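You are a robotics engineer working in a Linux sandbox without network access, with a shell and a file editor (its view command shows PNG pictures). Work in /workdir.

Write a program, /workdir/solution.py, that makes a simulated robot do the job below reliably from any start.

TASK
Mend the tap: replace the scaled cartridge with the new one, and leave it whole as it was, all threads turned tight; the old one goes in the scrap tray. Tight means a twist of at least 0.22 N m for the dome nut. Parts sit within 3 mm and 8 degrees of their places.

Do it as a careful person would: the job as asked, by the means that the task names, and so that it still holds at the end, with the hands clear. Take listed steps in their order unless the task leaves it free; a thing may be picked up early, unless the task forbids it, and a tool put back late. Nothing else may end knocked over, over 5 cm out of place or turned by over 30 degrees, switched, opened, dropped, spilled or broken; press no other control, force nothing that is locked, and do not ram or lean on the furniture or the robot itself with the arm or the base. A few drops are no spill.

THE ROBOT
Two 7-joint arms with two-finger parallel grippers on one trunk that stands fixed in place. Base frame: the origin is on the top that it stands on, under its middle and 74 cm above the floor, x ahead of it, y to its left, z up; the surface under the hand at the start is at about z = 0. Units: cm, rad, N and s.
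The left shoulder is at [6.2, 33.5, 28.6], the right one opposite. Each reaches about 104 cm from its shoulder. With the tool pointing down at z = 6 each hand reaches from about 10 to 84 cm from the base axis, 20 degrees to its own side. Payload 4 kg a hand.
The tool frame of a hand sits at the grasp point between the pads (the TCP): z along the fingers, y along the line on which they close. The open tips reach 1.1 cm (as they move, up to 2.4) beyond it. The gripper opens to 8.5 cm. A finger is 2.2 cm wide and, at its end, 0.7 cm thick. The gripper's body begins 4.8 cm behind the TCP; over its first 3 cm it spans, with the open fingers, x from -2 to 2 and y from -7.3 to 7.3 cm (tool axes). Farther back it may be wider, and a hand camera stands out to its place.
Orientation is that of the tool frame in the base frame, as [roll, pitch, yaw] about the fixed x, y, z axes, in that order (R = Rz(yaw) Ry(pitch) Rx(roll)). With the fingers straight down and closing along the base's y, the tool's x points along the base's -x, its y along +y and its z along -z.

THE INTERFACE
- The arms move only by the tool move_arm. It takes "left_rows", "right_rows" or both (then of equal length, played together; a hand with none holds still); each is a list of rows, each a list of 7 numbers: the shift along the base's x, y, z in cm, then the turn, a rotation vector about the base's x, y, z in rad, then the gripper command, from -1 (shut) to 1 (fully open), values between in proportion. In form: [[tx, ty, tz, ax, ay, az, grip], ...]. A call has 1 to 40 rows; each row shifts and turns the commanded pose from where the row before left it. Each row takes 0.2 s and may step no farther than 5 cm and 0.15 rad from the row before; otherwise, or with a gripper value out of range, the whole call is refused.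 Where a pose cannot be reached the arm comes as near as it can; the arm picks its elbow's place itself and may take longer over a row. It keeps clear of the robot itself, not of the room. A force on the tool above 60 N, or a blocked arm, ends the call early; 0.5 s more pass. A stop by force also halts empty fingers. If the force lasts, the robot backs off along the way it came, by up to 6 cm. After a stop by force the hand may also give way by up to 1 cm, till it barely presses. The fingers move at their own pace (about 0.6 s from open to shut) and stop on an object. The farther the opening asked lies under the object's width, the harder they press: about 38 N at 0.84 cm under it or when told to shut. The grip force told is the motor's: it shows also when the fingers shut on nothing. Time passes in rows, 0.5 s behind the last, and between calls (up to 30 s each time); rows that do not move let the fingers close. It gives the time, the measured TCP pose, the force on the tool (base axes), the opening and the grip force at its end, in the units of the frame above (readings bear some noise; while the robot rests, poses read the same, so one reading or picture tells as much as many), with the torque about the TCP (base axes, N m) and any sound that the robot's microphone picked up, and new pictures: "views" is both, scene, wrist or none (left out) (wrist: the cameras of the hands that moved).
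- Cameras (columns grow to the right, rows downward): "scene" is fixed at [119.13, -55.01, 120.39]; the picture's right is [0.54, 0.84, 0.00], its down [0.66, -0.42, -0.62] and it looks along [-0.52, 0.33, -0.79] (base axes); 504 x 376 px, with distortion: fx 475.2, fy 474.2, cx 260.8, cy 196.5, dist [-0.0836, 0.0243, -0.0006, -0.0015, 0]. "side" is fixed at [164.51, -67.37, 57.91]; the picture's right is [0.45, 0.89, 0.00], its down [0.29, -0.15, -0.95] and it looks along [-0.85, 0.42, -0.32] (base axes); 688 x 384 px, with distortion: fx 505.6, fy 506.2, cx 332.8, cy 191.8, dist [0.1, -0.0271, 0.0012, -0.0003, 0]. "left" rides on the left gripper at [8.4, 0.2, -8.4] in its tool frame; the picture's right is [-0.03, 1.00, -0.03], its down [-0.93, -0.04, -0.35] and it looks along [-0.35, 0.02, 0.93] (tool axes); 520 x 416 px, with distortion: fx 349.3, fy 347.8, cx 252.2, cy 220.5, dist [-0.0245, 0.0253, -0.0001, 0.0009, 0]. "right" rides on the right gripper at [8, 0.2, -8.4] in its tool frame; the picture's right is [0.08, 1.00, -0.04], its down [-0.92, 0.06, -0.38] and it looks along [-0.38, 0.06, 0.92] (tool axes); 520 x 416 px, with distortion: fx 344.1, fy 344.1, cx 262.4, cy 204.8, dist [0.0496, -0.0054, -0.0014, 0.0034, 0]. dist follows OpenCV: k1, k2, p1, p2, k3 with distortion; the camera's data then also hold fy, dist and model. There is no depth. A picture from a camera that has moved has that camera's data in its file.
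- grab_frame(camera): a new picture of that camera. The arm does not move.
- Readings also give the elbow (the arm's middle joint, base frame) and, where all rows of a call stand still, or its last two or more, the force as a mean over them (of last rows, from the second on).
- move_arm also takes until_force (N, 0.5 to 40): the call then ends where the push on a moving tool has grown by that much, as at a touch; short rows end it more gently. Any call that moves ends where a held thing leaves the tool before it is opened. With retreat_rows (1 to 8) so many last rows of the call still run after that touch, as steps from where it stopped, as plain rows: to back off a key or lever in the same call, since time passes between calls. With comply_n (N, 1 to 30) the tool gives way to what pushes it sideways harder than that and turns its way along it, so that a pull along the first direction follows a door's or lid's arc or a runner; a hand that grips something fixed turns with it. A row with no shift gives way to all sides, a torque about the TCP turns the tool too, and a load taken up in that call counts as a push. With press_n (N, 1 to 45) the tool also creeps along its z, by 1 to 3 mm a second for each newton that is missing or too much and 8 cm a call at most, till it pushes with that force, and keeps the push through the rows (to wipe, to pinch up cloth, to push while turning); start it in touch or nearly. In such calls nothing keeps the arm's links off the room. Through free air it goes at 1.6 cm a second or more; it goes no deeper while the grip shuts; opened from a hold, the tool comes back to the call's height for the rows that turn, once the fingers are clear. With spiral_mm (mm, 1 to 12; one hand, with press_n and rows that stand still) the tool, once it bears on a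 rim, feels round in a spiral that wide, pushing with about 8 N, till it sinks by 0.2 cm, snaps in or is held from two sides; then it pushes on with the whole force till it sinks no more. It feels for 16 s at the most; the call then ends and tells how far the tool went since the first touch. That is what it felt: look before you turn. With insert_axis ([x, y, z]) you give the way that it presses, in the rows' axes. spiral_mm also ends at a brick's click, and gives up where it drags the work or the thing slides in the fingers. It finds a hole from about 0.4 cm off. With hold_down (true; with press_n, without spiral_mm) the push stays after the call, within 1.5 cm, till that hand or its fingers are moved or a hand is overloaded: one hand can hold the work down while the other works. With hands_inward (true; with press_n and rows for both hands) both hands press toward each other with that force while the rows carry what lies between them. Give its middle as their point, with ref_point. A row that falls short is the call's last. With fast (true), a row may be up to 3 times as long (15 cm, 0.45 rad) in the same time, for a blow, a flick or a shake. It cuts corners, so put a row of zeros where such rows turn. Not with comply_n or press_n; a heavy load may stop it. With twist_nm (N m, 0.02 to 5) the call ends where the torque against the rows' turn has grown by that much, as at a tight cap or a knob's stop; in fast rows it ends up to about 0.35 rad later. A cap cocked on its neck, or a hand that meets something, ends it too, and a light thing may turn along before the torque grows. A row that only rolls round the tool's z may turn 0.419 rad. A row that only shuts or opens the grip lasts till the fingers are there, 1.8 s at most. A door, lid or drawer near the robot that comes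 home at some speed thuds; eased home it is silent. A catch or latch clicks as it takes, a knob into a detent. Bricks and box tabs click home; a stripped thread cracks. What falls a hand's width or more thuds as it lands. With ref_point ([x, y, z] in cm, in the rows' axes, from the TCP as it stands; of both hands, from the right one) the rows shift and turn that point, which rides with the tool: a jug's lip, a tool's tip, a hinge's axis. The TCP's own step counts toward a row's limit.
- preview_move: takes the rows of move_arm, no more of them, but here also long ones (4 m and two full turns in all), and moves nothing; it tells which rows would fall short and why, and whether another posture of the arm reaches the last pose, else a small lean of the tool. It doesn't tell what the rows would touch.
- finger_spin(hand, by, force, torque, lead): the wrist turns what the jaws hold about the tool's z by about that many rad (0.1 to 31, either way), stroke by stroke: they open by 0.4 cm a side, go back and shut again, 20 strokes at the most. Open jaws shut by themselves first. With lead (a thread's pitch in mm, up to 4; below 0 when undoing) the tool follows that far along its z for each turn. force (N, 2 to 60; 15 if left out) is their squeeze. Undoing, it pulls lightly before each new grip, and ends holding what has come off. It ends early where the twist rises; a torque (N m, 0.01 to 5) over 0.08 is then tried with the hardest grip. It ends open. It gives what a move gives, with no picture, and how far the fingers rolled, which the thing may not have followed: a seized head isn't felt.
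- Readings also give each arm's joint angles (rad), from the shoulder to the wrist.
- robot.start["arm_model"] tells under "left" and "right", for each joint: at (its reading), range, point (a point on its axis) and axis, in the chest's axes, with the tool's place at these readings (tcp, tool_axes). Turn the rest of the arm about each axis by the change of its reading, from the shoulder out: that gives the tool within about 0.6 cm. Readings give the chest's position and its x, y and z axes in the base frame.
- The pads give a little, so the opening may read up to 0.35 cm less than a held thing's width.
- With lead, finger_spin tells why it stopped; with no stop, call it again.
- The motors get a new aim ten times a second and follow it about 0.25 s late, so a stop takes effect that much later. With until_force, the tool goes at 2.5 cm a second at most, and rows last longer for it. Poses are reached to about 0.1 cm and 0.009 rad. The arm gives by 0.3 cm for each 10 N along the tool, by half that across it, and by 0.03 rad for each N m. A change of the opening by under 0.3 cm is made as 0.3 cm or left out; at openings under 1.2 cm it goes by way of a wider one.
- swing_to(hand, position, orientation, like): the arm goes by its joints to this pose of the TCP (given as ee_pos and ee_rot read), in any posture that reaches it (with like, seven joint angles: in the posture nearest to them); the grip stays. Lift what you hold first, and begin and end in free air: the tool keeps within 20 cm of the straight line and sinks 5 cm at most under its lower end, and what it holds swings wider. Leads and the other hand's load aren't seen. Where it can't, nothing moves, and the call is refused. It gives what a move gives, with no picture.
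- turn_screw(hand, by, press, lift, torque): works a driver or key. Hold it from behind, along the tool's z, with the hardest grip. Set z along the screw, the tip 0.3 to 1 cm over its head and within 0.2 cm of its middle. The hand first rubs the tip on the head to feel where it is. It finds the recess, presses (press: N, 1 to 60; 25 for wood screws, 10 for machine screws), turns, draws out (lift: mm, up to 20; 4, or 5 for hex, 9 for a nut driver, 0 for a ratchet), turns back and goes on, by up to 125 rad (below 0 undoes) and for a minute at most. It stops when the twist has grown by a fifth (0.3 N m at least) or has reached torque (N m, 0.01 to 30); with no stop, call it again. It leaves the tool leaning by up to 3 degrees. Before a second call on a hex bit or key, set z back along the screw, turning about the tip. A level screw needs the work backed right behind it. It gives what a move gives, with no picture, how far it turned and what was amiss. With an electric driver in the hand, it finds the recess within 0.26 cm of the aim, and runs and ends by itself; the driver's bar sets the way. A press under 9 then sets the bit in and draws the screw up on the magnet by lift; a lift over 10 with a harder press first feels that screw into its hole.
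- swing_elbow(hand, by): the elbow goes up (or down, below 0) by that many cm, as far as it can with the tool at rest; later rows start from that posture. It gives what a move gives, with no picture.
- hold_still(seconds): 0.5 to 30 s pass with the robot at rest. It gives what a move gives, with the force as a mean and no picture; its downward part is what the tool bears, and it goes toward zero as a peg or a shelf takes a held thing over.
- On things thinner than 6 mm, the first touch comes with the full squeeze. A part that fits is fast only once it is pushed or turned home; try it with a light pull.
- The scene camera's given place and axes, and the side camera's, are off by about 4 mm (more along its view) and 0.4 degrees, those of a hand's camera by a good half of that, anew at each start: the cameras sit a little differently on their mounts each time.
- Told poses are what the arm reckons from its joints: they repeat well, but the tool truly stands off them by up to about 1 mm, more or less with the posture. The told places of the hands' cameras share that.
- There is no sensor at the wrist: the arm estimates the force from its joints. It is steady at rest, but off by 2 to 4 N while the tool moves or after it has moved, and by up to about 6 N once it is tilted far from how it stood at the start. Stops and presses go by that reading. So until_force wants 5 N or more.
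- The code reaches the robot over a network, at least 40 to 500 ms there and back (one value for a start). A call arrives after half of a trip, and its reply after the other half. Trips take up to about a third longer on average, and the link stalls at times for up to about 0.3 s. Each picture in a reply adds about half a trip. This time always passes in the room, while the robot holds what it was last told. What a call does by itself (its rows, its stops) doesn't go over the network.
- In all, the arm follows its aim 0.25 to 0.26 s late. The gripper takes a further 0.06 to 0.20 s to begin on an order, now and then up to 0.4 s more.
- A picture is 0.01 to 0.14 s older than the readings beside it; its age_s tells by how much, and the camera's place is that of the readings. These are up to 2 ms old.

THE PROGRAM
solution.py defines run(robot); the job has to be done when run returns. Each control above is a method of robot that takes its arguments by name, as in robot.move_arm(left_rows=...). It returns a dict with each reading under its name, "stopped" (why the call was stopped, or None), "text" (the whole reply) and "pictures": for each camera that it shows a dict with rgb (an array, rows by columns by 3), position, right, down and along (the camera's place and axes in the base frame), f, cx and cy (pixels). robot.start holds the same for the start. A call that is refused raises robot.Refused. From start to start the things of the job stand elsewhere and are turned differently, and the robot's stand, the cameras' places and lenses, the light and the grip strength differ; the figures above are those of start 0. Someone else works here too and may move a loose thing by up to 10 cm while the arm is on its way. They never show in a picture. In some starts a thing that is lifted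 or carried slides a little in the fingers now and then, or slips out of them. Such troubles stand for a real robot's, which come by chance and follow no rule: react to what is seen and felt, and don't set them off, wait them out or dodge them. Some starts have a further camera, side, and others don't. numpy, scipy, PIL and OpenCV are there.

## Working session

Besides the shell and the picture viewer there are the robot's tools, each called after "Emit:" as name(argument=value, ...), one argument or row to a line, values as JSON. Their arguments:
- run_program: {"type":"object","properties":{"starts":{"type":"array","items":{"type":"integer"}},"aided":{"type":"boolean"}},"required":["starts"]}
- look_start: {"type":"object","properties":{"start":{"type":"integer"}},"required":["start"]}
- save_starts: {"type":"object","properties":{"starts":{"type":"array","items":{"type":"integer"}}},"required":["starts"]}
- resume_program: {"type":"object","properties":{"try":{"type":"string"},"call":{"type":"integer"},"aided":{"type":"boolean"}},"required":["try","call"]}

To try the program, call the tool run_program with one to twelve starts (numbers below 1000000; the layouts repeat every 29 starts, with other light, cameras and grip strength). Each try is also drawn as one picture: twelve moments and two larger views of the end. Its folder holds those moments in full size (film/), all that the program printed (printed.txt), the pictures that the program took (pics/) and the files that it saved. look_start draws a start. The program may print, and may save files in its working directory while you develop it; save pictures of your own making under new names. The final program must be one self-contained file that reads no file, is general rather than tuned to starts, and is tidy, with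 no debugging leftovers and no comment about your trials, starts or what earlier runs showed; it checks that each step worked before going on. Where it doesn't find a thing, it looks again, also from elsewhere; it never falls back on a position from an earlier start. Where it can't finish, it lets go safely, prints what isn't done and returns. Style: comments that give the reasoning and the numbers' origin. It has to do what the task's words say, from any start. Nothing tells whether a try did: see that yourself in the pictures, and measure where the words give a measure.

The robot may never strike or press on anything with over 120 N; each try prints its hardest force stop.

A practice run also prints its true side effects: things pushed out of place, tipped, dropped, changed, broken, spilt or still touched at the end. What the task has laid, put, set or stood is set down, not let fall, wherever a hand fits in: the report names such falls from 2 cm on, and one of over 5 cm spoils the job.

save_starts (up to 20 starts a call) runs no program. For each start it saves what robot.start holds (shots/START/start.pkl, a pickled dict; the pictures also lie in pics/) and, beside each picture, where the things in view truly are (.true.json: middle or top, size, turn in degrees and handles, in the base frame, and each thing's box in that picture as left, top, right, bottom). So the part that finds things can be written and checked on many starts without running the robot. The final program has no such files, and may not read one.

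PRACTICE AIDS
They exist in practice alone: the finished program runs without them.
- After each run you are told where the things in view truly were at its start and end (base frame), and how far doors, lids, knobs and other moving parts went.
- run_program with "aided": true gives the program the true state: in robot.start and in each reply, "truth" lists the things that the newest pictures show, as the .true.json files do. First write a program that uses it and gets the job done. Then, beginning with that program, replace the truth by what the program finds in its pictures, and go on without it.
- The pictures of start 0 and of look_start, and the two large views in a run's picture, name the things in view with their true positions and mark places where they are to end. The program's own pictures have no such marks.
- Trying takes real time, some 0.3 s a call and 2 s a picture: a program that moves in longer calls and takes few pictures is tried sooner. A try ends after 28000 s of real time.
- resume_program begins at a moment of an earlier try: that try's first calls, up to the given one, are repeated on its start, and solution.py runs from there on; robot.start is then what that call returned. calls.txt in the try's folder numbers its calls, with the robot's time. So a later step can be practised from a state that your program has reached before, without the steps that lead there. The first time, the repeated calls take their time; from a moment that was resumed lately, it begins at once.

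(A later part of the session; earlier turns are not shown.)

```bash
cd /workdir; cat > tools.py <<'E'
import pickle, json, glob, os, numpy as np, cv2
def load(s):
    return pickle.load(open(f'/workdir/shots/{s}/start.pkl','rb'))
def truth(s):
    T={}
    for f in glob.glob(f'/workdir/shots/{s}/pics/*true.json'):
        for t in json.load(open(f))['things']: T[t['name']]=t
    return T
def grid(ims,n,fn,sc=1):
    h=max(i.shape[0] for i in ims); w=max(i.shape[1] for i in ims)
    R=(len(ims)+n-1)//n
    G=np.zeros((R*h,n*w,3),np.uint8)
    for k,i in enumerate(ims):
        if i.ndim==2: i=np.dstack([i]*3)
        G[k//n*h:k//n*h+i.shape[0],k%n*w:k%n*w+i.shape[1]]=i
    if sc!=1: G=cv2.resize(G,None,fx=sc,fy=sc,interpolation=cv2.INTER_AREA if sc<1 else cv2.INTER_CUBIC)
    cv2.imwrite(fn,G[...,::-1])
E
mkdir -p v; python3 -c "
from tools import *
for s in range(29):
    d=load(s); print(s,list(d['pictures']),d['left_ee_pos'],d['right_ee_pos'],d['chest position'], d['pictures']['scene']['position'])
    for n,t in sorted(truth(s).items()):
        print('    ',{k:v for k,v in t.items() if k!='box'})
for a in range(0,29,12):
    grid([load(s)['pictures']['scene']['rgb'] for s in range(a,min(29,a+12))],4,f'v/sc{a}.png')
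print({k:v for k,v in d['pictures']['left'].items() if k!='rgb'})
"
```

```text
0 ['scene', 'right', 'left', 'side'] [36.48, 9.27, 38.32] [38.3, -25.51, 38.03] [-0.02, -0.01, 28.58] [119.13 -55.01 120.39]
     {'name': 'dome nut', 'centre': [57.3, -16.6, 11.0], 'size': [4.8, 4.8, 2.8], 'yaw': -52.0, 'tilt': 0, 'foot_top_z': [9.6, 12.4]}
     {'name': 'mixer tap body', 'centre': [59.0, -16.0, 5.4], 'size': [17.7, 11.2, 10.7], 'yaw': 19.0, 'tilt': 0, 'foot_top_z': [0.0, 10.7]}
     {'name': 'mixer tap leaflet', 'centre': [45.0, 24.6, 13.3], 'size': [42.0, 19.3, 26.5], 'yaw': 5.0, 'tilt': 0, 'foot_top_z': [0.0, 26.5]}
     {'name': 'new cartridge', 'centre': [39.5, -16.4, 3.2], 'size': [3.6, 3.3, 6.3], 'yaw': -15.0, 'tilt': 0, 'foot_top_z': [0.0, 6.3]}
     {'name': 'scrap tray', 'top': [81.8, -3.4, 0.4], 'size': [12.0, 12.0], 'yaw': 16.0}
     {'name': 'tap lever', 'centre': [59.9, -15.7, 14.0], 'size': [9.3, 3.6, 2.3], 'yaw': 19.0, 'tilt': 0, 'foot_top_z': [12.8, 15.1]}
1 ['scene', 'right', 'left', 'side'] [38.27, 25.58, 33.64] [36.39, -9.47, 40.65] [0.01, 0.01, 28.59] [107.94  51.76  97.57]
     {'name': 'dome nut', 'centre': [27.1, 0.7, 11.1], 'size': [5.2, 5.2, 3.0], 'yaw': -84.0, 'tilt': 0, 'foot_top_z': [9.6, 12.6]}
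     {'name': 'mixer tap body', 'centre': [27.7, 2.6, 5.1], 'size': [19.2, 12.1, 11.6], 'yaw': 71.0, 'tilt': 0, 'foot_top_z': [-0.7, 10.9]}
     {'name': 'new cartridge', 'centre': [13.0, -14.5, 2.7], 'size': [3.8, 3.5, 6.9], 'yaw': 90.0, 'tilt': 0, 'foot_top_z': [-0.7, 6.1]}
     {'name': 'scaled cartridge', 'centre': [27.1, 0.9, 11.3], 'size': [3.8, 3.5, 6.9], 'yaw': 71.0, 'tilt': 0, 'foot_top_z': [7.9, 14.7]}
     {'name': 'scrap tray', 'centre': [22.5, 36.4, 0.3], 'size': [13.8, 13.8, 2.1], 'yaw': 52.0, 'tilt': 0, 'foot_top_z': [-0.7, 1.3]}
     {'name': 'tap lever', 'centre': [28.0, 3.6, 14.4], 'size': [10.0, 3.9, 2.5], 'yaw': 71.0, 'tilt': 0, 'foot_top_z': [13.1, 15.7]}
2 ['scene', 'right', 'left', 'side'] [38.3, 25.4, 38.43] [36.55, -8.99, 37.73] [-0.01, 0.01, 28.58] [ 52.69 -82.27  90.37]
     {'name': 'dome nut', 'centre': [29.2, 2.4, 10.3], 'size': [4.8, 4.8, 2.8], 'yaw': -140.0, 'tilt': 0, 'foot_top_z': [8.9, 11.7]}
     {'name': 'mixer tap body', 'centre': [29.3, 4.3, 4.8], 'size': [17.7, 11.2, 10.7], 'yaw': 88.0, 'tilt': 0, 'foot_top_z': [-0.6, 10.1]}
     {'name': 'new cartridge', 'centre': [16.2, -15.2, 2.6], 'size': [3.5, 3.3, 6.3], 'yaw': 72.0, 'tilt': 0, 'foot_top_z': [-0.6, 5.7]}
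     {'name': 'scrap tray', 'centre': [21.4, 34.8, 0.6], 'size': [12.3, 12.3, 2.4], 'yaw': 69.0, 'tilt': 0, 'foot_top_z': [-0.6, 1.8]}
     {'name': 'tap lever', 'centre': [29.3, 5.2, 13.3], 'size': [9.3, 3.6, 2.3], 'yaw': 88.0, 'tilt': 0, 'foot_top_z': [12.2, 14.5]}
3 ['scene', 'right', 'left', 'side'] [45.77, 48.67, 30.3] [37.7, -0.29, 35.98] [-0.0, -0.01, 28.57] [ 98.51  65.39 116.46]
     {'name': 'dome nut', 'centre': [49.5, 24.7, 10.6], 'size': [5.0, 5.0, 2.9], 'yaw': -58.0, 'tilt': 0, 'foot_top_z': [9.1, 12.0]}
     {'name': 'mixer tap body', 'centre': [47.6, 24.6, 4.9], 'size': [18.2, 11.5, 11.0], 'yaw': -177.0, 'tilt': 0, 'foot_top_z': [-0.6, 10.4]}
     {'name': 'mixer tap leaflet', 'centre': [53.4, -14.1, 12.6], 'size': [42.0, 19.3, 26.5], 'yaw': -175.0, 'tilt': 0, 'foot_top_z': [-0.6, 25.9]}
     {'name': 'new cartridge', 'centre': [72.2, 21.9, 2.6], 'size': [3.6, 3.4, 6.5], 'yaw': 148.0, 'tilt': 0, 'foot_top_z': [-0.6, 5.9]}
     {'name': 'scrap tray', 'centre': [23.8, 20.6, 0.5], 'size': [12.8, 12.8, 2.3], 'yaw': 175.0, 'tilt': 0, 'foot_top_z': [-0.6, 1.7]}
     {'name': 'tap lever', 'centre': [46.6, 24.6, 13.7], 'size': [9.5, 3.7, 2.4], 'yaw': -177.0, 'tilt': 0, 'foot_top_z': [12.5, 14.9]}
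4 ['scene', 'right', 'left', 'side'] [49.07, 40.17, 31.97] [36.26, -9.92, 37.96] [0.01, 0.02, 28.59] [111.87  57.83 110.5 ]
     {'name': 'dome nut', 'centre': [58.1, 14.0, 10.8], 'size': [4.9, 4.9, 2.8], 'yaw': -123.0, 'tilt': 0, 'foot_top_z': [9.4, 12.2]}
     {'name': 'mixer tap body', 'centre': [56.3, 14.3, 5.2], 'size': [18.0, 11.3, 10.9], 'yaw': 169.0, 'tilt': 0, 'foot_top_z': [-0.2, 10.6]}
     {'name': 'mixer tap leaflet', 'centre': [42.9, -30.9, 13.0], 'size': [42.0, 19.3, 26.5], 'yaw': 174.0, 'tilt': 0, 'foot_top_z': [-0.2, 26.3]}
     {'name': 'new cartridge', 'centre': [76.4, -1.7, 3.0], 'size': [3.6, 3.3, 6.4], 'yaw': -175.0, 'tilt': 0, 'foot_top_z': [-0.2, 6.2]}
     {'name': 'scaled cartridge', 'centre': [58.0, 14.0, 11.0], 'size': [3.6, 3.3, 6.4], 'yaw': 169.0, 'tilt': 0, 'foot_top_z': [7.8, 14.2]}
     {'name': 'scrap tray', 'centre': [28.6, 7.4, 1.0], 'size': [13.0, 13.0, 2.4], 'yaw': 133.0, 'tilt': 0, 'foot_top_z': [-0.2, 2.1]}
     {'name': 'tap lever', 'centre': [55.3, 14.5, 13.9], 'size': [9.4, 3.7, 2.4], 'yaw': 169.0, 'tilt': 0, 'foot_top_z': [12.8, 15.1]}
5 ['scene', 'right', 'left', 'side'] [38.99, 24.43, 36.46] [37.21, -5.28, 34.31] [0.01, 0.0, 28.58] [132.9   52.68  97.46]
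     {'name': 'dome nut', 'centre': [63.9, 17.8, 10.7], 'size': [4.8, 4.8, 2.8], 'yaw': 166.0, 'tilt': 0, 'foot_top_z': [9.3, 12.1]}
     {'name': 'mixer tap body', 'centre': [62.1, 18.2, 5.3], 'size': [17.6, 11.1, 10.6], 'yaw': 166.0, 'tilt': 0, 'foot_top_z': [0.0, 10.6]}
     {'name': 'mixer tap leaflet', 'centre': [52.3, -30.8, 13.2], 'size': [42.0, 19.3, 26.5], 'yaw': -179.0, 'tilt': 0, 'foot_top_z': [0.0, 26.5]}
     {'name': 'new cartridge', 'centre': [76.7, 1.2, 3.1], 'size': [3.5, 3.2, 6.3], 'yaw': 177.0, 'tilt': 0, 'foot_top_z': [0.0, 6.2]}
     {'name': 'scrap tray', 'centre': [30.0, 13.5, 1.0], 'size': [12.5, 12.5, 2.2], 'yaw': 169.0, 'tilt': 0, 'foot_top_z': [0.0, 2.1]}
     {'name': 'tap lever', 'centre': [61.2, 18.5, 13.8], 'size': [9.2, 3.6, 2.3], 'yaw': 166.0, 'tilt': 0, 'foot_top_z': [12.7, 15.0]}
6 ['scene', 'right', 'left', 'side'] [40.84, 47.58, 31.64] [37.57, 2.53, 36.75] [0.02, 0.01, 28.58] [104.95  30.6   83.1 ]
     {'name': 'dome nut', 'centre': [54.1, 29.8, 11.0], 'size': [4.9, 4.9, 2.8], 'yaw': 116.0, 'tilt': 0, 'foot_top_z': [9.6, 12.4]}
     {'name': 'mixer tap body', 'centre': [52.2, 30.0, 5.4], 'size': [17.9, 11.3, 10.8], 'yaw': 174.0, 'tilt': 0, 'foot_top_z': [0.0, 10.8]}
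     {'name': 'mixer tap leaflet', 'centre': [51.4, -19.6, 13.3], 'size': [42.0, 19.3, 26.5], 'yaw': -179.0, 'tilt': 0, 'foot_top_z': [0.0, 26.5]}
     {'name': 'new cartridge', 'centre': [70.5, 13.7, 3.2], 'size': [3.6, 3.3, 6.4], 'yaw': -171.0, 'tilt': 0, 'foot_top_z': [0.0, 6.4]}
     {'name': 'scrap tray', 'centre': [22.1, 18.1, 1.1], 'size': [13.8, 13.8, 2.1], 'yaw': 158.0, 'tilt': 0, 'foot_top_z': [0.0, 2.1]}
     {'name': 'tap lever', 'centre': [51.3, 30.1, 14.1], 'size': [9.3, 3.7, 2.3], 'yaw': 174.0, 'tilt': 0, 'foot_top_z': [12.9, 15.2]}
7 ['scene', 'right', 'left', 'side'] [42.47, 46.09, 40.68] [37.48, 3.71, 34.82] [-0.01, 0.01, 28.59] [61.44 97.13 68.06]
     {'name': 'dome nut', 'centre': [40.6, 39.7, 10.8], 'size': [5.1, 5.1, 2.9], 'yaw': 175.0, 'tilt': 0, 'foot_top_z': [9.3, 12.2]}
     {'name': 'mixer tap body', 'centre': [38.9, 38.8, 4.9], 'size': [18.5, 11.7, 11.2], 'yaw': -151.0, 'tilt': 0, 'foot_top_z': [-0.7, 10.5]}
     {'name': 'mixer tap leaflet', 'centre': [48.7, -7.5, 12.6], 'size': [42.0, 19.3, 26.5], 'yaw': -149.0, 'tilt': 0, 'foot_top_z': [-0.7, 25.8]}
     {'name': 'new cartridge', 'centre': [65.6, 34.0, 2.6], 'size': [3.7, 3.4, 6.6], 'yaw': -142.0, 'tilt': 0, 'foot_top_z': [-0.7, 5.9]}
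     {'name': 'scrap tray', 'centre': [17.1, 20.6, 0.4], 'size': [13.2, 13.2, 2.2], 'yaw': -169.0, 'tilt': 0, 'foot_top_z': [-0.7, 1.5]}
     {'name': 'tap lever', 'centre': [38.0, 38.3, 13.9], 'size': [9.7, 3.8, 2.4], 'yaw': -151.0, 'tilt': 0, 'foot_top_z': [12.7, 15.1]}
8 ['scene', 'right', 'left', 'side'] [38.23, 44.19, 39.29] [37.61, 1.06, 28.76] [0.01, 0.01, 28.57] [-5.44 80.06 67.93]
     {'name': 'dome nut', 'centre': [54.0, 26.8, 11.1], 'size': [5.1, 5.1, 2.9], 'yaw': 177.0, 'tilt': 0, 'foot_top_z': [9.7, 12.6]}
     {'name': 'mixer tap body', 'centre': [52.1, 26.9, 5.4], 'size': [18.7, 11.8, 11.3], 'yaw': 177.0, 'tilt': 0, 'foot_top_z': [-0.3, 11.1]}
     {'name': 'mixer tap leaflet', 'centre': [58.3, -19.1, 13.0], 'size': [42.0, 19.3, 26.5], 'yaw': 170.0, 'tilt': 0, 'foot_top_z': [-0.3, 26.3]}
     {'name': 'new cartridge', 'centre': [69.7, 18.0, 3.1], 'size': [3.7, 3.4, 6.7], 'yaw': 142.0, 'tilt': 0, 'foot_top_z': [-0.3, 6.4]}
     {'name': 'scrap tray', 'centre': [23.7, 10.0, 0.8], 'size': [12.7, 12.7, 2.2], 'yaw': 147.0, 'tilt': 0, 'foot_top_z': [-0.3, 2.0]}
     {'name': 'tap lever', 'centre': [51.1, 26.9, 14.5], 'size': [9.8, 3.8, 2.5], 'yaw': 177.0, 'tilt': 0, 'foot_top_z': [13.2, 15.7]}
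9 ['scene', 'right', 'left', 'side'] [45.0, 40.19, 39.59] [46.0, 0.48, 36.29] [0.02, 0.01, 28.59] [97.8  51.7  76.84]
     {'name': 'dome nut', 'centre': [53.1, 21.4, 11.1], 'size': [5.0, 5.0, 2.9], 'yaw': 167.0, 'tilt': 0, 'foot_top_z': [9.6, 12.5]}
     {'name': 'mixer tap body', 'centre': [51.2, 21.8, 5.5], 'size': [18.3, 11.5, 11.1], 'yaw': 167.0, 'tilt': 0, 'foot_top_z': [-0.1, 11.0]}
     {'name': 'mixer tap leaflet', 'centre': [44.2, -19.3, 13.2], 'size': [42.0, 19.3, 26.5], 'yaw': 180.0, 'tilt': 0, 'foot_top_z': [-0.1, 26.5]}
     {'name': 'new cartridge', 'centre': [71.3, 15.1, 3.2], 'size': [3.7, 3.4, 6.5], 'yaw': 176.0, 'tilt': 0, 'foot_top_z': [-0.1, 6.5]}
     {'name': 'scaled cartridge', 'centre': [53.0, 21.5, 11.4], 'size': [3.7, 3.4, 6.5], 'yaw': 167.0, 'tilt': 0, 'foot_top_z': [8.1, 14.6]}
     {'name': 'scrap tray', 'centre': [24.2, 12.3, 1.1], 'size': [13.2, 13.2, 2.3], 'yaw': -153.0, 'tilt': 0, 'foot_top_z': [-0.1, 2.3]}
     {'name': 'tap lever', 'centre': [50.3, 22.1, 14.3], 'size': [9.6, 3.8, 2.4], 'yaw': 167.0, 'tilt': 0, 'foot_top_z': [13.1, 15.5]}
10 ['scene', 'right', 'left', 'side'] [35.4, 12.7, 38.13] [31.8, -20.2, 39.19] [0.0, 0.02, 28.57] [63.25 35.16 88.51]
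     {'name': 'dome nut', 'centre': [29.6, -5.8, 9.9], 'size': [4.9, 4.9, 2.8], 'yaw': 60.0, 'tilt': 0, 'foot_top_z': [8.5, 11.3]}
     {'name': 'mixer tap body', 'centre': [30.6, -4.1, 4.4], 'size': [17.8, 11.2, 10.8], 'yaw': 60.0, 'tilt': 0, 'foot_top_z': [-1.0, 9.8]}
     {'name': 'new cartridge', 'centre': [18.3, -24.0, 2.2], 'size': [3.6, 3.3, 6.4], 'yaw': 100.0, 'tilt': 0, 'foot_top_z': [-1.0, 5.4]}
     {'name': 'scrap tray', 'centre': [18.8, 25.0, 0.2], 'size': [12.5, 12.5, 2.3], 'yaw': 100.0, 'tilt': 0, 'foot_top_z': [-1.0, 1.3]}
     {'name': 'tap lever', 'centre': [31.1, -3.3, 13.0], 'size': [9.3, 3.6, 2.3], 'yaw': 60.0, 'tilt': 0, 'foot_top_z': [11.9, 14.2]}
11 ['scene', 'right', 'left', 'side'] [43.32, 45.27, 38.97] [45.79, -4.5, 37.16] [0.01, 0.0, 28.58] [-9.86 25.62 82.56]
     {'name': 'dome nut', 'centre': [50.2, 22.1, 10.9], 'size': [5.0, 5.0, 2.9], 'yaw': 143.0, 'tilt': 0, 'foot_top_z': [9.5, 12.4]}
     {'name': 'mixer tap body', 'centre': [48.3, 21.9, 5.2], 'size': [18.1, 11.5, 11.0], 'yaw': -173.0, 'tilt': 0, 'foot_top_z': [-0.3, 10.7]}
     {'name': 'mixer tap leaflet', 'centre': [49.7, -17.1, 13.0], 'size': [42.0, 19.3, 26.5], 'yaw': -170.0, 'tilt': 0, 'foot_top_z': [-0.3, 26.2]}
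     {'name': 'new cartridge', 'centre': [71.6, 17.3, 3.0], 'size': [3.6, 3.3, 6.5], 'yaw': 146.0, 'tilt': 0, 'foot_top_z': [-0.3, 6.2]}
     {'name': 'scrap tray', 'top': [23.2, 10.9, 0.1], 'size': [12.0, 12.0], 'yaw': 180.0}
     {'name': 'tap lever', 'centre': [47.3, 21.8, 14.0], 'size': [9.5, 3.7, 2.4], 'yaw': -173.0, 'tilt': 0, 'foot_top_z': [12.8, 15.2]}
12 ['scene', 'right', 'left', 'side'] [45.3, 7.77, 32.86] [30.72, -21.72, 39.81] [0.0, -0.0, 28.59] [118.6  -98.99 120.53]
     {'name': 'dome nut', 'centre': [33.8, -9.9, 10.4], 'size': [4.8, 4.8, 2.8], 'yaw': 29.0, 'tilt': 0, 'foot_top_z': [9.0, 11.8]}
     {'name': 'mixer tap body', 'centre': [33.8, -8.0, 4.8], 'size': [17.7, 11.2, 10.7], 'yaw': 91.0, 'tilt': 0, 'foot_top_z': [-0.5, 10.2]}
     {'name': 'new cartridge', 'centre': [25.2, -27.2, 2.7], 'size': [3.5, 3.3, 6.3], 'yaw': 87.0, 'tilt': 0, 'foot_top_z': [-0.5, 5.8]}
     {'name': 'scrap tray', 'centre': [19.4, 15.2, 0.6], 'size': [12.8, 12.8, 2.2], 'yaw': 115.0, 'tilt': 0, 'foot_top_z': [-0.5, 1.7]}
     {'name': 'tap lever', 'centre': [33.8, -7.1, 13.4], 'size': [9.3, 3.6, 2.3], 'yaw': 91.0, 'tilt': 0, 'foot_top_z': [12.3, 14.6]}
13 ['scene', 'right', 'left', 'side'] [43.16, 45.39, 35.03] [37.28, 4.71, 28.81] [-0.02, -0.01, 28.58] [104.56  52.41  68.64]
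     {'name': 'dome nut', 'centre': [49.0, 23.9, 11.1], 'size': [5.2, 5.2, 3.0], 'yaw': -178.0, 'tilt': 0, 'foot_top_z': [9.6, 12.6]}
     {'name': 'mixer tap body', 'centre': [47.0, 23.8, 5.3], 'size': [19.1, 12.1, 11.6], 'yaw': -178.0, 'tilt': 0, 'foot_top_z': [-0.5, 11.0]}
     {'name': 'mixer tap leaflet', 'centre': [46.9, -17.7, 12.7], 'size': [42.0, 19.3, 26.5], 'yaw': 174.0, 'tilt': 0, 'foot_top_z': [-0.5, 26.0]}
     {'name': 'new cartridge', 'centre': [66.8, 20.9, 2.9], 'size': [3.8, 3.5, 6.8], 'yaw': -157.0, 'tilt': 0, 'foot_top_z': [-0.5, 6.3]}
     {'name': 'scaled cartridge', 'centre': [48.8, 23.9, 11.4], 'size': [3.8, 3.5, 6.8], 'yaw': -178.0, 'tilt': 0, 'foot_top_z': [8.0, 14.9]}
     {'name': 'scrap tray', 'centre': [24.8, 13.3, 0.6], 'size': [13.0, 13.0, 2.2], 'yaw': -179.0, 'tilt': 0, 'foot_top_z': [-0.5, 1.7]}
     {'name': 'tap lever', 'centre': [45.9, 23.8, 14.6], 'size': [10.0, 3.9, 2.5], 'yaw': -178.0, 'tilt': 0, 'foot_top_z': [13.3, 15.8]}
14 ['scene', 'right', 'left', 'side'] [43.76, 32.24, 32.86] [45.51, -6.45, 38.04] [0.02, 0.01, 28.58] [ 4.06 37.01 85.31]
     {'name': 'dome nut', 'centre': [58.3, 12.2, 10.7], 'size': [5.0, 5.0, 2.9], 'yaw': 179.0, 'tilt': 0, 'foot_top_z': [9.3, 12.1]}
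     {'name': 'mixer tap body', 'centre': [56.4, 12.2, 5.1], 'size': [18.4, 11.6, 11.1], 'yaw': 179.0, 'tilt': 0, 'foot_top_z': [-0.5, 10.6]}
     {'name': 'mixer tap leaflet', 'centre': [44.5, -29.3, 12.8], 'size': [42.0, 19.3, 26.5], 'yaw': 179.0, 'tilt': 0, 'foot_top_z': [-0.5, 26.0]}
     {'name': 'new cartridge', 'centre': [77.2, 0.1, 2.8], 'size': [3.7, 3.4, 6.6], 'yaw': 161.0, 'tilt': 0, 'foot_top_z': [-0.5, 6.1]}
     {'name': 'scrap tray', 'centre': [27.6, 7.0, 0.6], 'size': [13.2, 13.2, 2.2], 'yaw': -148.0, 'tilt': 0, 'foot_top_z': [-0.5, 1.7]}
     {'name': 'tap lever', 'centre': [55.4, 12.2, 14.0], 'size': [9.6, 3.8, 2.4], 'yaw': 179.0, 'tilt': 0, 'foot_top_z': [12.8, 15.2]}
15 ['scene', 'right', 'left', 'side'] [41.71, 34.83, 39.88] [37.25, -4.96, 30.82] [-0.0, -0.01, 28.6] [110.97  59.9  113.04]
     {'name': 'dome nut', 'centre': [65.0, 21.0, 10.7], 'size': [5.1, 5.1, 2.9], 'yaw': -126.0, 'tilt': 0, 'foot_top_z': [9.3, 12.2]}
     {'name': 'mixer tap body', 'centre': [63.1, 21.3, 5.0], 'size': [18.6, 11.8, 11.3], 'yaw': 172.0, 'tilt': 0, 'foot_top_z': [-0.7, 10.6]}
     {'name': 'mixer tap leaflet', 'centre': [52.3, -24.1, 12.6], 'size': [42.0, 19.3, 26.5], 'yaw': -174.0, 'tilt': 0, 'foot_top_z': [-0.7, 25.8]}
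     {'name': 'new cartridge', 'centre': [77.3, 9.7, 2.6], 'size': [3.7, 3.4, 6.7], 'yaw': -177.0, 'tilt': 0, 'foot_top_z': [-0.7, 6.0]}
     {'name': 'scrap tray', 'centre': [28.6, 10.8, 0.4], 'size': [12.4, 12.4, 2.2], 'yaw': 133.0, 'tilt': 0, 'foot_top_z': [-0.7, 1.5]}
     {'name': 'tap lever', 'centre': [62.1, 21.5, 14.0], 'size': [9.8, 3.8, 2.5], 'yaw': 172.0, 'tilt': 0, 'foot_top_z': [12.8, 15.2]}
16 ['scene', 'right', 'left', 'side'] [49.1, 52.65, 32.58] [37.45, -3.6, 33.13] [-0.0, -0.0, 28.58] [-25.39  74.34 100.02]
     {'name': 'dome nut', 'centre': [55.3, 23.5, 10.8], 'size': [5.0, 5.0, 2.9], 'yaw': 175.0, 'tilt': 0, 'foot_top_z': [9.4, 12.2]}
     {'name': 'mixer tap body', 'centre': [53.4, 23.7, 5.2], 'size': [18.3, 11.5, 11.1], 'yaw': 175.0, 'tilt': 0, 'foot_top_z': [-0.4, 10.7]}
     {'name': 'mixer tap leaflet', 'centre': [43.1, -24.0, 12.9], 'size': [42.0, 19.3, 26.5], 'yaw': 172.0, 'tilt': 0, 'foot_top_z': [-0.4, 26.2]}
     {'name': 'new cartridge', 'centre': [71.1, 4.4, 2.9], 'size': [3.7, 3.4, 6.5], 'yaw': 170.0, 'tilt': 0, 'foot_top_z': [-0.4, 6.2]}
     {'name': 'scaled cartridge', 'centre': [55.1, 23.5, 11.1], 'size': [3.7, 3.4, 6.5], 'yaw': 175.0, 'tilt': 0, 'foot_top_z': [7.8, 14.4]}
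     {'name': 'scrap tray', 'centre': [24.3, 11.5, 0.8], 'size': [13.1, 13.1, 2.3], 'yaw': 158.0, 'tilt': 0, 'foot_top_z': [-0.4, 1.9]}
     {'name': 'tap lever', 'centre': [52.4, 23.8, 14.1], 'size': [9.6, 3.8, 2.4], 'yaw': 175.0, 'tilt': 0, 'foot_top_z': [12.9, 15.3]}
17 ['scene', 'right', 'left', 'side'] [45.92, -2.17, 38.58] [30.5, -34.33, 41.34] [0.0, -0.0, 28.59] [  6.99 -85.11  65.79]
     {'name': 'dome nut', 'centre': [24.5, -31.1, 11.1], 'size': [5.1, 5.1, 2.9], 'yaw': 13.0, 'tilt': 0, 'foot_top_z': [9.7, 12.6]}
     {'name': 'mixer tap body', 'centre': [26.5, -30.7, 5.4], 'size': [18.7, 11.8, 11.3], 'yaw': 13.0, 'tilt': 0, 'foot_top_z': [-0.3, 11.0]}
     {'name': 'mixer tap leaflet', 'centre': [42.5, 24.2, 13.0], 'size': [42.0, 19.3, 26.5], 'yaw': 22.0, 'tilt': 0, 'foot_top_z': [-0.3, 26.2]}
     {'name': 'new cartridge', 'centre': [18.7, -20.9, 3.0], 'size': [3.8, 3.5, 6.7], 'yaw': -9.0, 'tilt': 0, 'foot_top_z': [-0.3, 6.4]}
     {'name': 'scrap tray', 'centre': [68.1, -9.8, 0.8], 'size': [12.8, 12.8, 2.3], 'yaw': 12.0, 'tilt': 0, 'foot_top_z': [-0.3, 2.0]}
     {'name': 'tap lever', 'centre': [27.4, -30.5, 14.5], 'size': [9.8, 3.8, 2.5], 'yaw': 13.0, 'tilt': 0, 'foot_top_z': [13.2, 15.7]}
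18 ['scene', 'right', 'left', 'side'] [31.89, 20.05, 41.59] [36.18, -10.25, 36.99] [-0.01, -0.01, 28.57] [ 84.51  71.86 105.88]
     {'name': 'dome nut', 'centre': [29.0, -0.5, 11.0], 'size': [5.3, 5.3, 3.0], 'yaw': 86.0, 'tilt': 0, 'foot_top_z': [9.5, 12.5]}
     {'name': 'mixer tap body', 'centre': [29.2, 1.6, 5.1], 'size': [19.2, 12.2, 11.7], 'yaw': 86.0, 'tilt': 0, 'foot_top_z': [-0.8, 10.9]}
     {'name': 'new cartridge', 'centre': [14.6, -16.3, 2.7], 'size': [3.9, 3.5, 6.9], 'yaw': 64.0, 'tilt': 0, 'foot_top_z': [-0.8, 6.1]}
     {'name': 'scrap tray', 'centre': [22.0, 32.0, 0.3], 'size': [13.4, 13.4, 2.2], 'yaw': 82.0, 'tilt': 0, 'foot_top_z': [-0.8, 1.4]}
     {'name': 'tap lever', 'centre': [29.2, 2.6, 14.4], 'size': [10.1, 4.0, 2.5], 'yaw': 86.0, 'tilt': 0, 'foot_top_z': [13.1, 15.7]}
19 ['scene', 'right', 'left', 'side'] [35.86, 51.44, 38.95] [37.55, 1.4, 36.35] [0.01, 0.0, 28.57] [104.2   41.97  77.12]
     {'name': 'dome nut', 'centre': [32.2, 34.5, 10.0], 'size': [4.8, 4.8, 2.8], 'yaw': -148.0, 'tilt': 0, 'foot_top_z': [8.6, 11.4]}
     {'name': 'mixer tap body', 'centre': [30.6, 33.6, 4.6], 'size': [17.6, 11.1, 10.6], 'yaw': -148.0, 'tilt': 0, 'foot_top_z': [-0.7, 9.9]}
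     {'name': 'mixer tap leaflet', 'centre': [54.5, -8.2, 12.5], 'size': [42.0, 19.3, 26.5], 'yaw': 180.0, 'tilt': 0, 'foot_top_z': [-0.7, 25.8]}
     {'name': 'new cartridge', 'centre': [58.9, 29.9, 2.4], 'size': [3.5, 3.2, 6.3], 'yaw': 175.0, 'tilt': 0, 'foot_top_z': [-0.7, 5.5]}
     {'name': 'scrap tray', 'top': [13.1, 19.6, -0.3], 'size': [12.5, 12.5], 'yaw': -162.0}
     {'name': 'tap lever', 'centre': [29.8, 33.1, 13.1], 'size': [9.2, 3.6, 2.3], 'yaw': -148.0, 'tilt': 0, 'foot_top_z': [12.0, 14.3]}
20 ['scene', 'right', 'left', 'side'] [41.93, 52.69, 32.44] [37.54, 3.04, 28.56] [-0.0, -0.02, 28.59] [101.55  43.92  82.02]
     {'name': 'dome nut', 'centre': [53.6, 28.1, 10.9], 'size': [5.2, 5.2, 3.0], 'yaw': -86.0, 'tilt': 0, 'foot_top_z': [9.4, 12.4]}
     {'name': 'mixer tap body', 'centre': [51.6, 27.7, 5.0], 'size': [19.1, 12.1, 11.6], 'yaw': -168.0, 'tilt': 0, 'foot_top_z': [-0.8, 10.8]}
     {'name': 'mixer tap leaflet', 'centre': [45.4, -18.5, 12.5], 'size': [42.0, 19.3, 26.5], 'yaw': 164.0, 'tilt': 0, 'foot_top_z': [-0.8, 25.7]}
     {'name': 'new cartridge', 'centre': [71.2, 19.0, 2.6], 'size': [3.8, 3.5, 6.8], 'yaw': 158.0, 'tilt': 0, 'foot_top_z': [-0.8, 6.0]}
     {'name': 'scaled cartridge', 'centre': [53.4, 28.1, 11.2], 'size': [3.8, 3.5, 6.8], 'yaw': -168.0, 'tilt': 0, 'foot_top_z': [7.8, 14.6]}
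     {'name': 'scrap tray', 'centre': [23.7, 15.3, 0.4], 'size': [13.3, 13.3, 2.4], 'yaw': -144.0, 'tilt': 0, 'foot_top_z': [-0.8, 1.6]}
     {'name': 'tap lever', 'centre': [50.6, 27.5, 14.3], 'size': [10.0, 3.9, 2.5], 'yaw': -168.0, 'tilt': 0, 'foot_top_z': [13.0, 15.5]}
21 ['scene', 'right', 'left', 'side'] [54.18, -3.63, 28.61] [37.55, -50.11, 35.7] [0.01, 0.01, 28.59] [ 1.06 35.1  88.32]
     {'name': 'dome nut', 'centre': [30.3, -17.6, 10.9], 'size': [5.2, 5.2, 3.0], 'yaw': 162.0, 'tilt': 0, 'foot_top_z': [9.4, 12.4]}
     {'name': 'mixer tap body', 'centre': [30.4, -15.6, 5.0], 'size': [19.0, 12.0, 11.5], 'yaw': 86.0, 'tilt': 0, 'foot_top_z': [-0.7, 10.8]}
     {'name': 'new cartridge', 'centre': [25.8, -38.4, 2.7], 'size': [3.8, 3.5, 6.8], 'yaw': 115.0, 'tilt': 0, 'foot_top_z': [-0.7, 6.1]}
     {'name': 'scaled cartridge', 'centre': [30.3, -17.4, 11.2], 'size': [3.8, 3.5, 6.8], 'yaw': 86.0, 'tilt': 0, 'foot_top_z': [7.8, 14.6]}
     {'name': 'scrap tray', 'top': [17.4, 10.6, -0.3], 'size': [11.4, 11.4], 'yaw': 64.0}
     {'name': 'tap lever', 'centre': [30.5, -14.6, 14.3], 'size': [10.0, 3.9, 2.5], 'yaw': 86.0, 'tilt': 0, 'foot_top_z': [13.0, 15.5]}
22 ['scene', 'right', 'left', 'side'] [42.95, 44.75, 38.29] [37.6, 2.1, 34.58] [-0.01, -0.01, 28.57] [-19.02  15.9   80.47]
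     {'name': 'dome nut', 'centre': [40.2, 36.9, 10.9], 'size': [5.2, 5.2, 3.0], 'yaw': -160.0, 'tilt': 0, 'foot_top_z': [9.4, 12.4]}
     {'name': 'mixer tap body', 'centre': [38.3, 36.2, 5.1], 'size': [18.9, 11.9, 11.5], 'yaw': -160.0, 'tilt': 0, 'foot_top_z': [-0.6, 10.8]}
     {'name': 'mixer tap leaflet', 'centre': [56.9, -8.9, 12.6], 'size': [42.0, 19.3, 26.5], 'yaw': -151.0, 'tilt': 0, 'foot_top_z': [-0.6, 25.9]}
     {'name': 'new cartridge', 'centre': [66.4, 28.5, 2.8], 'size': [3.8, 3.5, 6.8], 'yaw': 172.0, 'tilt': 0, 'foot_top_z': [-0.6, 6.1]}
     {'name': 'scrap tray', 'centre': [18.1, 15.3, 0.5], 'size': [12.9, 12.9, 2.3], 'yaw': -177.0, 'tilt': 0, 'foot_top_z': [-0.6, 1.7]}
     {'name': 'tap lever', 'centre': [37.4, 35.8, 14.3], 'size': [9.9, 3.9, 2.5], 'yaw': -160.0, 'tilt': 0, 'foot_top_z': [13.1, 15.5]}
23 ['scene', 'right', 'left', 'side'] [37.46, 26.71, 34.99] [35.97, -11.02, 38.47] [0.04, -0.01, 28.56] [ 56.79 -49.85  64.59]
     {'name': 'dome nut', 'centre': [26.1, 0.2, 10.5], 'size': [4.9, 4.9, 2.8], 'yaw': -107.0, 'tilt': 0, 'foot_top_z': [9.1, 11.9]}
     {'name': 'mixer tap body', 'centre': [26.2, 2.1, 5.0], 'size': [17.8, 11.2, 10.8], 'yaw': 85.0, 'tilt': 0, 'foot_top_z': [-0.4, 10.4]}
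     {'name': 'new cartridge', 'centre': [15.5, -12.1, 2.8], 'size': [3.6, 3.3, 6.4], 'yaw': 73.0, 'tilt': 0, 'foot_top_z': [-0.4, 6.0]}
     {'name': 'scrap tray', 'centre': [25.8, 31.5, 0.7], 'size': [13.3, 13.3, 2.1], 'yaw': 53.0, 'tilt': 0, 'foot_top_z': [-0.4, 1.7]}
     {'name': 'tap lever', 'centre': [26.3, 3.0, 13.6], 'size': [9.3, 3.6, 2.3], 'yaw': 85.0, 'tilt': 0, 'foot_top_z': [12.5, 14.8]}
24 ['scene', 'right', 'left', 'side'] [43.02, 33.29, 33.4] [37.55, 1.44, 37.22] [0.03, 0.0, 28.58] [ 46.28 -38.04  81.04]
     {'name': 'dome nut', 'centre': [24.1, 6.0, 10.7], 'size': [5.2, 5.2, 3.0], 'yaw': 163.0, 'tilt': 0, 'foot_top_z': [9.2, 12.2]}
     {'name': 'mixer tap body', 'centre': [24.2, 8.0, 4.9], 'size': [18.8, 11.9, 11.4], 'yaw': 86.0, 'tilt': 0, 'foot_top_z': [-0.8, 10.6]}
     {'name': 'new cartridge', 'centre': [9.3, -12.3, 2.6], 'size': [3.8, 3.5, 6.7], 'yaw': 62.0, 'tilt': 0, 'foot_top_z': [-0.8, 5.9]}
     {'name': 'scrap tray', 'centre': [22.7, 34.2, 0.4], 'size': [13.6, 13.6, 2.3], 'yaw': 100.0, 'tilt': 0, 'foot_top_z': [-0.8, 1.5]}
     {'name': 'tap lever', 'centre': [24.3, 9.0, 14.0], 'size': [9.9, 3.9, 2.5], 'yaw': 86.0, 'tilt': 0, 'foot_top_z': [12.8, 15.3]}
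25 ['scene', 'right', 'left', 'side'] [45.25, 60.13, 29.7] [37.17, 5.91, 31.23] [0.0, -0.0, 28.58] [-0.88 74.48 84.4 ]
     {'name': 'dome nut', 'centre': [41.3, 37.1, 10.0], 'size': [4.8, 4.8, 2.8], 'yaw': -176.0, 'tilt': 0, 'foot_top_z': [8.6, 11.4]}
     {'name': 'mixer tap body', 'centre': [39.4, 36.9, 4.6], 'size': [17.7, 11.2, 10.7], 'yaw': -176.0, 'tilt': 0, 'foot_top_z': [-0.8, 9.9]}
     {'name': 'mixer tap leaflet', 'centre': [63.7, -6.0, 12.5], 'size': [42.0, 19.3, 26.5], 'yaw': -179.0, 'tilt': 0, 'foot_top_z': [-0.8, 25.8]}
     {'name': 'new cartridge', 'centre': [71.3, 34.8, 2.4], 'size': [3.5, 3.3, 6.3], 'yaw': 142.0, 'tilt': 0, 'foot_top_z': [-0.8, 5.6]}
     {'name': 'scrap tray', 'centre': [21.6, 22.5, 0.3], 'size': [12.3, 12.3, 2.1], 'yaw': -156.0, 'tilt': 0, 'foot_top_z': [-0.8, 1.4]}
     {'name': 'tap lever', 'centre': [38.5, 36.9, 13.2], 'size': [9.3, 3.6, 2.3], 'yaw': -176.0, 'tilt': 0, 'foot_top_z': [12.0, 14.3]}
26 ['scene', 'right', 'left', 'side'] [39.67, 52.06, 34.16] [37.56, 1.7, 28.8] [-0.01, 0.01, 28.58] [97.95 40.65 87.9 ]
     {'name': 'dome nut', 'centre': [60.3, 29.7, 11.1], 'size': [5.2, 5.2, 3.0], 'yaw': -177.0, 'tilt': 0, 'foot_top_z': [9.6, 12.6]}
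     {'name': 'mixer tap body', 'centre': [58.3, 29.5, 5.3], 'size': [18.9, 11.9, 11.4], 'yaw': -177.0, 'tilt': 0, 'foot_top_z': [-0.4, 11.0]}
     {'name': 'mixer tap leaflet', 'centre': [46.8, -20.2, 12.9], 'size': [42.0, 19.3, 26.5], 'yaw': 179.0, 'tilt': 0, 'foot_top_z': [-0.4, 26.1]}
     {'name': 'new cartridge', 'centre': [76.5, 17.7, 3.0], 'size': [3.8, 3.5, 6.7], 'yaw': 177.0, 'tilt': 0, 'foot_top_z': [-0.4, 6.3]}
     {'name': 'scaled cartridge', 'centre': [60.1, 29.7, 11.4], 'size': [3.8, 3.5, 6.7], 'yaw': -177.0, 'tilt': 0, 'foot_top_z': [8.0, 14.8]}
     {'name': 'scrap tray', 'centre': [23.5, 16.9, 0.8], 'size': [13.7, 13.7, 2.4], 'yaw': 144.0, 'tilt': 0, 'foot_top_z': [-0.4, 2.0]}
     {'name': 'tap lever', 'centre': [57.3, 29.5, 14.5], 'size': [9.9, 3.9, 2.5], 'yaw': -177.0, 'tilt': 0, 'foot_top_z': [13.2, 15.7]}
27 ['scene', 'right', 'left', 'side'] [54.33, -1.17, 29.09] [41.46, -56.07, 33.73] [0.0, 0.01, 28.58] [-26.48  32.13  69.6 ]
     {'name': 'dome nut', 'centre': [23.0, -17.3, 11.7], 'size': [5.1, 5.1, 3.0], 'yaw': 128.0, 'tilt': 0, 'foot_top_z': [10.2, 13.2]}
     {'name': 'mixer tap body', 'centre': [22.9, -15.3, 5.7], 'size': [18.8, 11.9, 11.4], 'yaw': 93.0, 'tilt': 0, 'foot_top_z': [0.0, 11.4]}
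     {'name': 'new cartridge', 'centre': [21.5, -37.3, 3.4], 'size': [3.8, 3.5, 6.7], 'yaw': 91.0, 'tilt': 0, 'foot_top_z': [0.0, 6.7]}
     {'name': 'scrap tray', 'centre': [23.9, 7.4, 1.1], 'size': [14.0, 14.0, 2.3], 'yaw': 101.0, 'tilt': 0, 'foot_top_z': [0.0, 2.2]}
     {'name': 'tap lever', 'centre': [22.8, -14.3, 14.8], 'size': [9.8, 3.9, 2.5], 'yaw': 93.0, 'tilt': 0, 'foot_top_z': [13.6, 16.1]}
28 ['scene', 'right', 'left', 'side'] [45.39, 45.31, 37.49] [37.63, 0.25, 32.3] [0.01, 0.0, 28.57] [115.2   41.51  64.22]
     {'name': 'dome nut', 'centre': [62.8, 21.3, 10.1], 'size': [5.0, 5.0, 2.9], 'yaw': 171.0, 'tilt': 0, 'foot_top_z': [8.7, 11.6]}
     {'name': 'mixer tap body', 'centre': [60.9, 21.6, 4.5], 'size': [18.2, 11.5, 11.0], 'yaw': 171.0, 'tilt': 0, 'foot_top_z': [-1.0, 10.0]}
     {'name': 'mixer tap leaflet', 'centre': [42.7, -24.7, 12.3], 'size': [42.0, 19.3, 26.5], 'yaw': 175.0, 'tilt': 0, 'foot_top_z': [-1.0, 25.5]}
     {'name': 'new cartridge', 'centre': [73.2, 11.6, 2.3], 'size': [3.7, 3.4, 6.5], 'yaw': -177.0, 'tilt': 0, 'foot_top_z': [-1.0, 5.5]}
     {'name': 'scrap tray', 'centre': [25.0, 11.2, 0.2], 'size': [12.7, 12.7, 2.4], 'yaw': 176.0, 'tilt': 0, 'foot_top_z': [-1.0, 1.4]}
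     {'name': 'tap lever', 'centre': [59.9, 21.7, 13.4], 'size': [9.5, 3.7, 2.4], 'yaw': 171.0, 'tilt': 0, 'foot_top_z': [12.2, 14.6]}
{'position': array([36.98, 45.74, 45.82]), 'right': array([0.0575, 0.996 , 0.0677]), 'down': array([ 0.8783, -0.0827,  0.471 ]), 'along': array([ 0.4747,  0.0324, -0.8795]), 'f': 306.3, 'cx': 253.9, 'cy': 207.9, 'fy': 306.5, 'dist': array([ 0.0104, -0.0031, -0.0003, -0.    ,  0.    ]), 'model': 'radial', 'age_s': 0.05}
```

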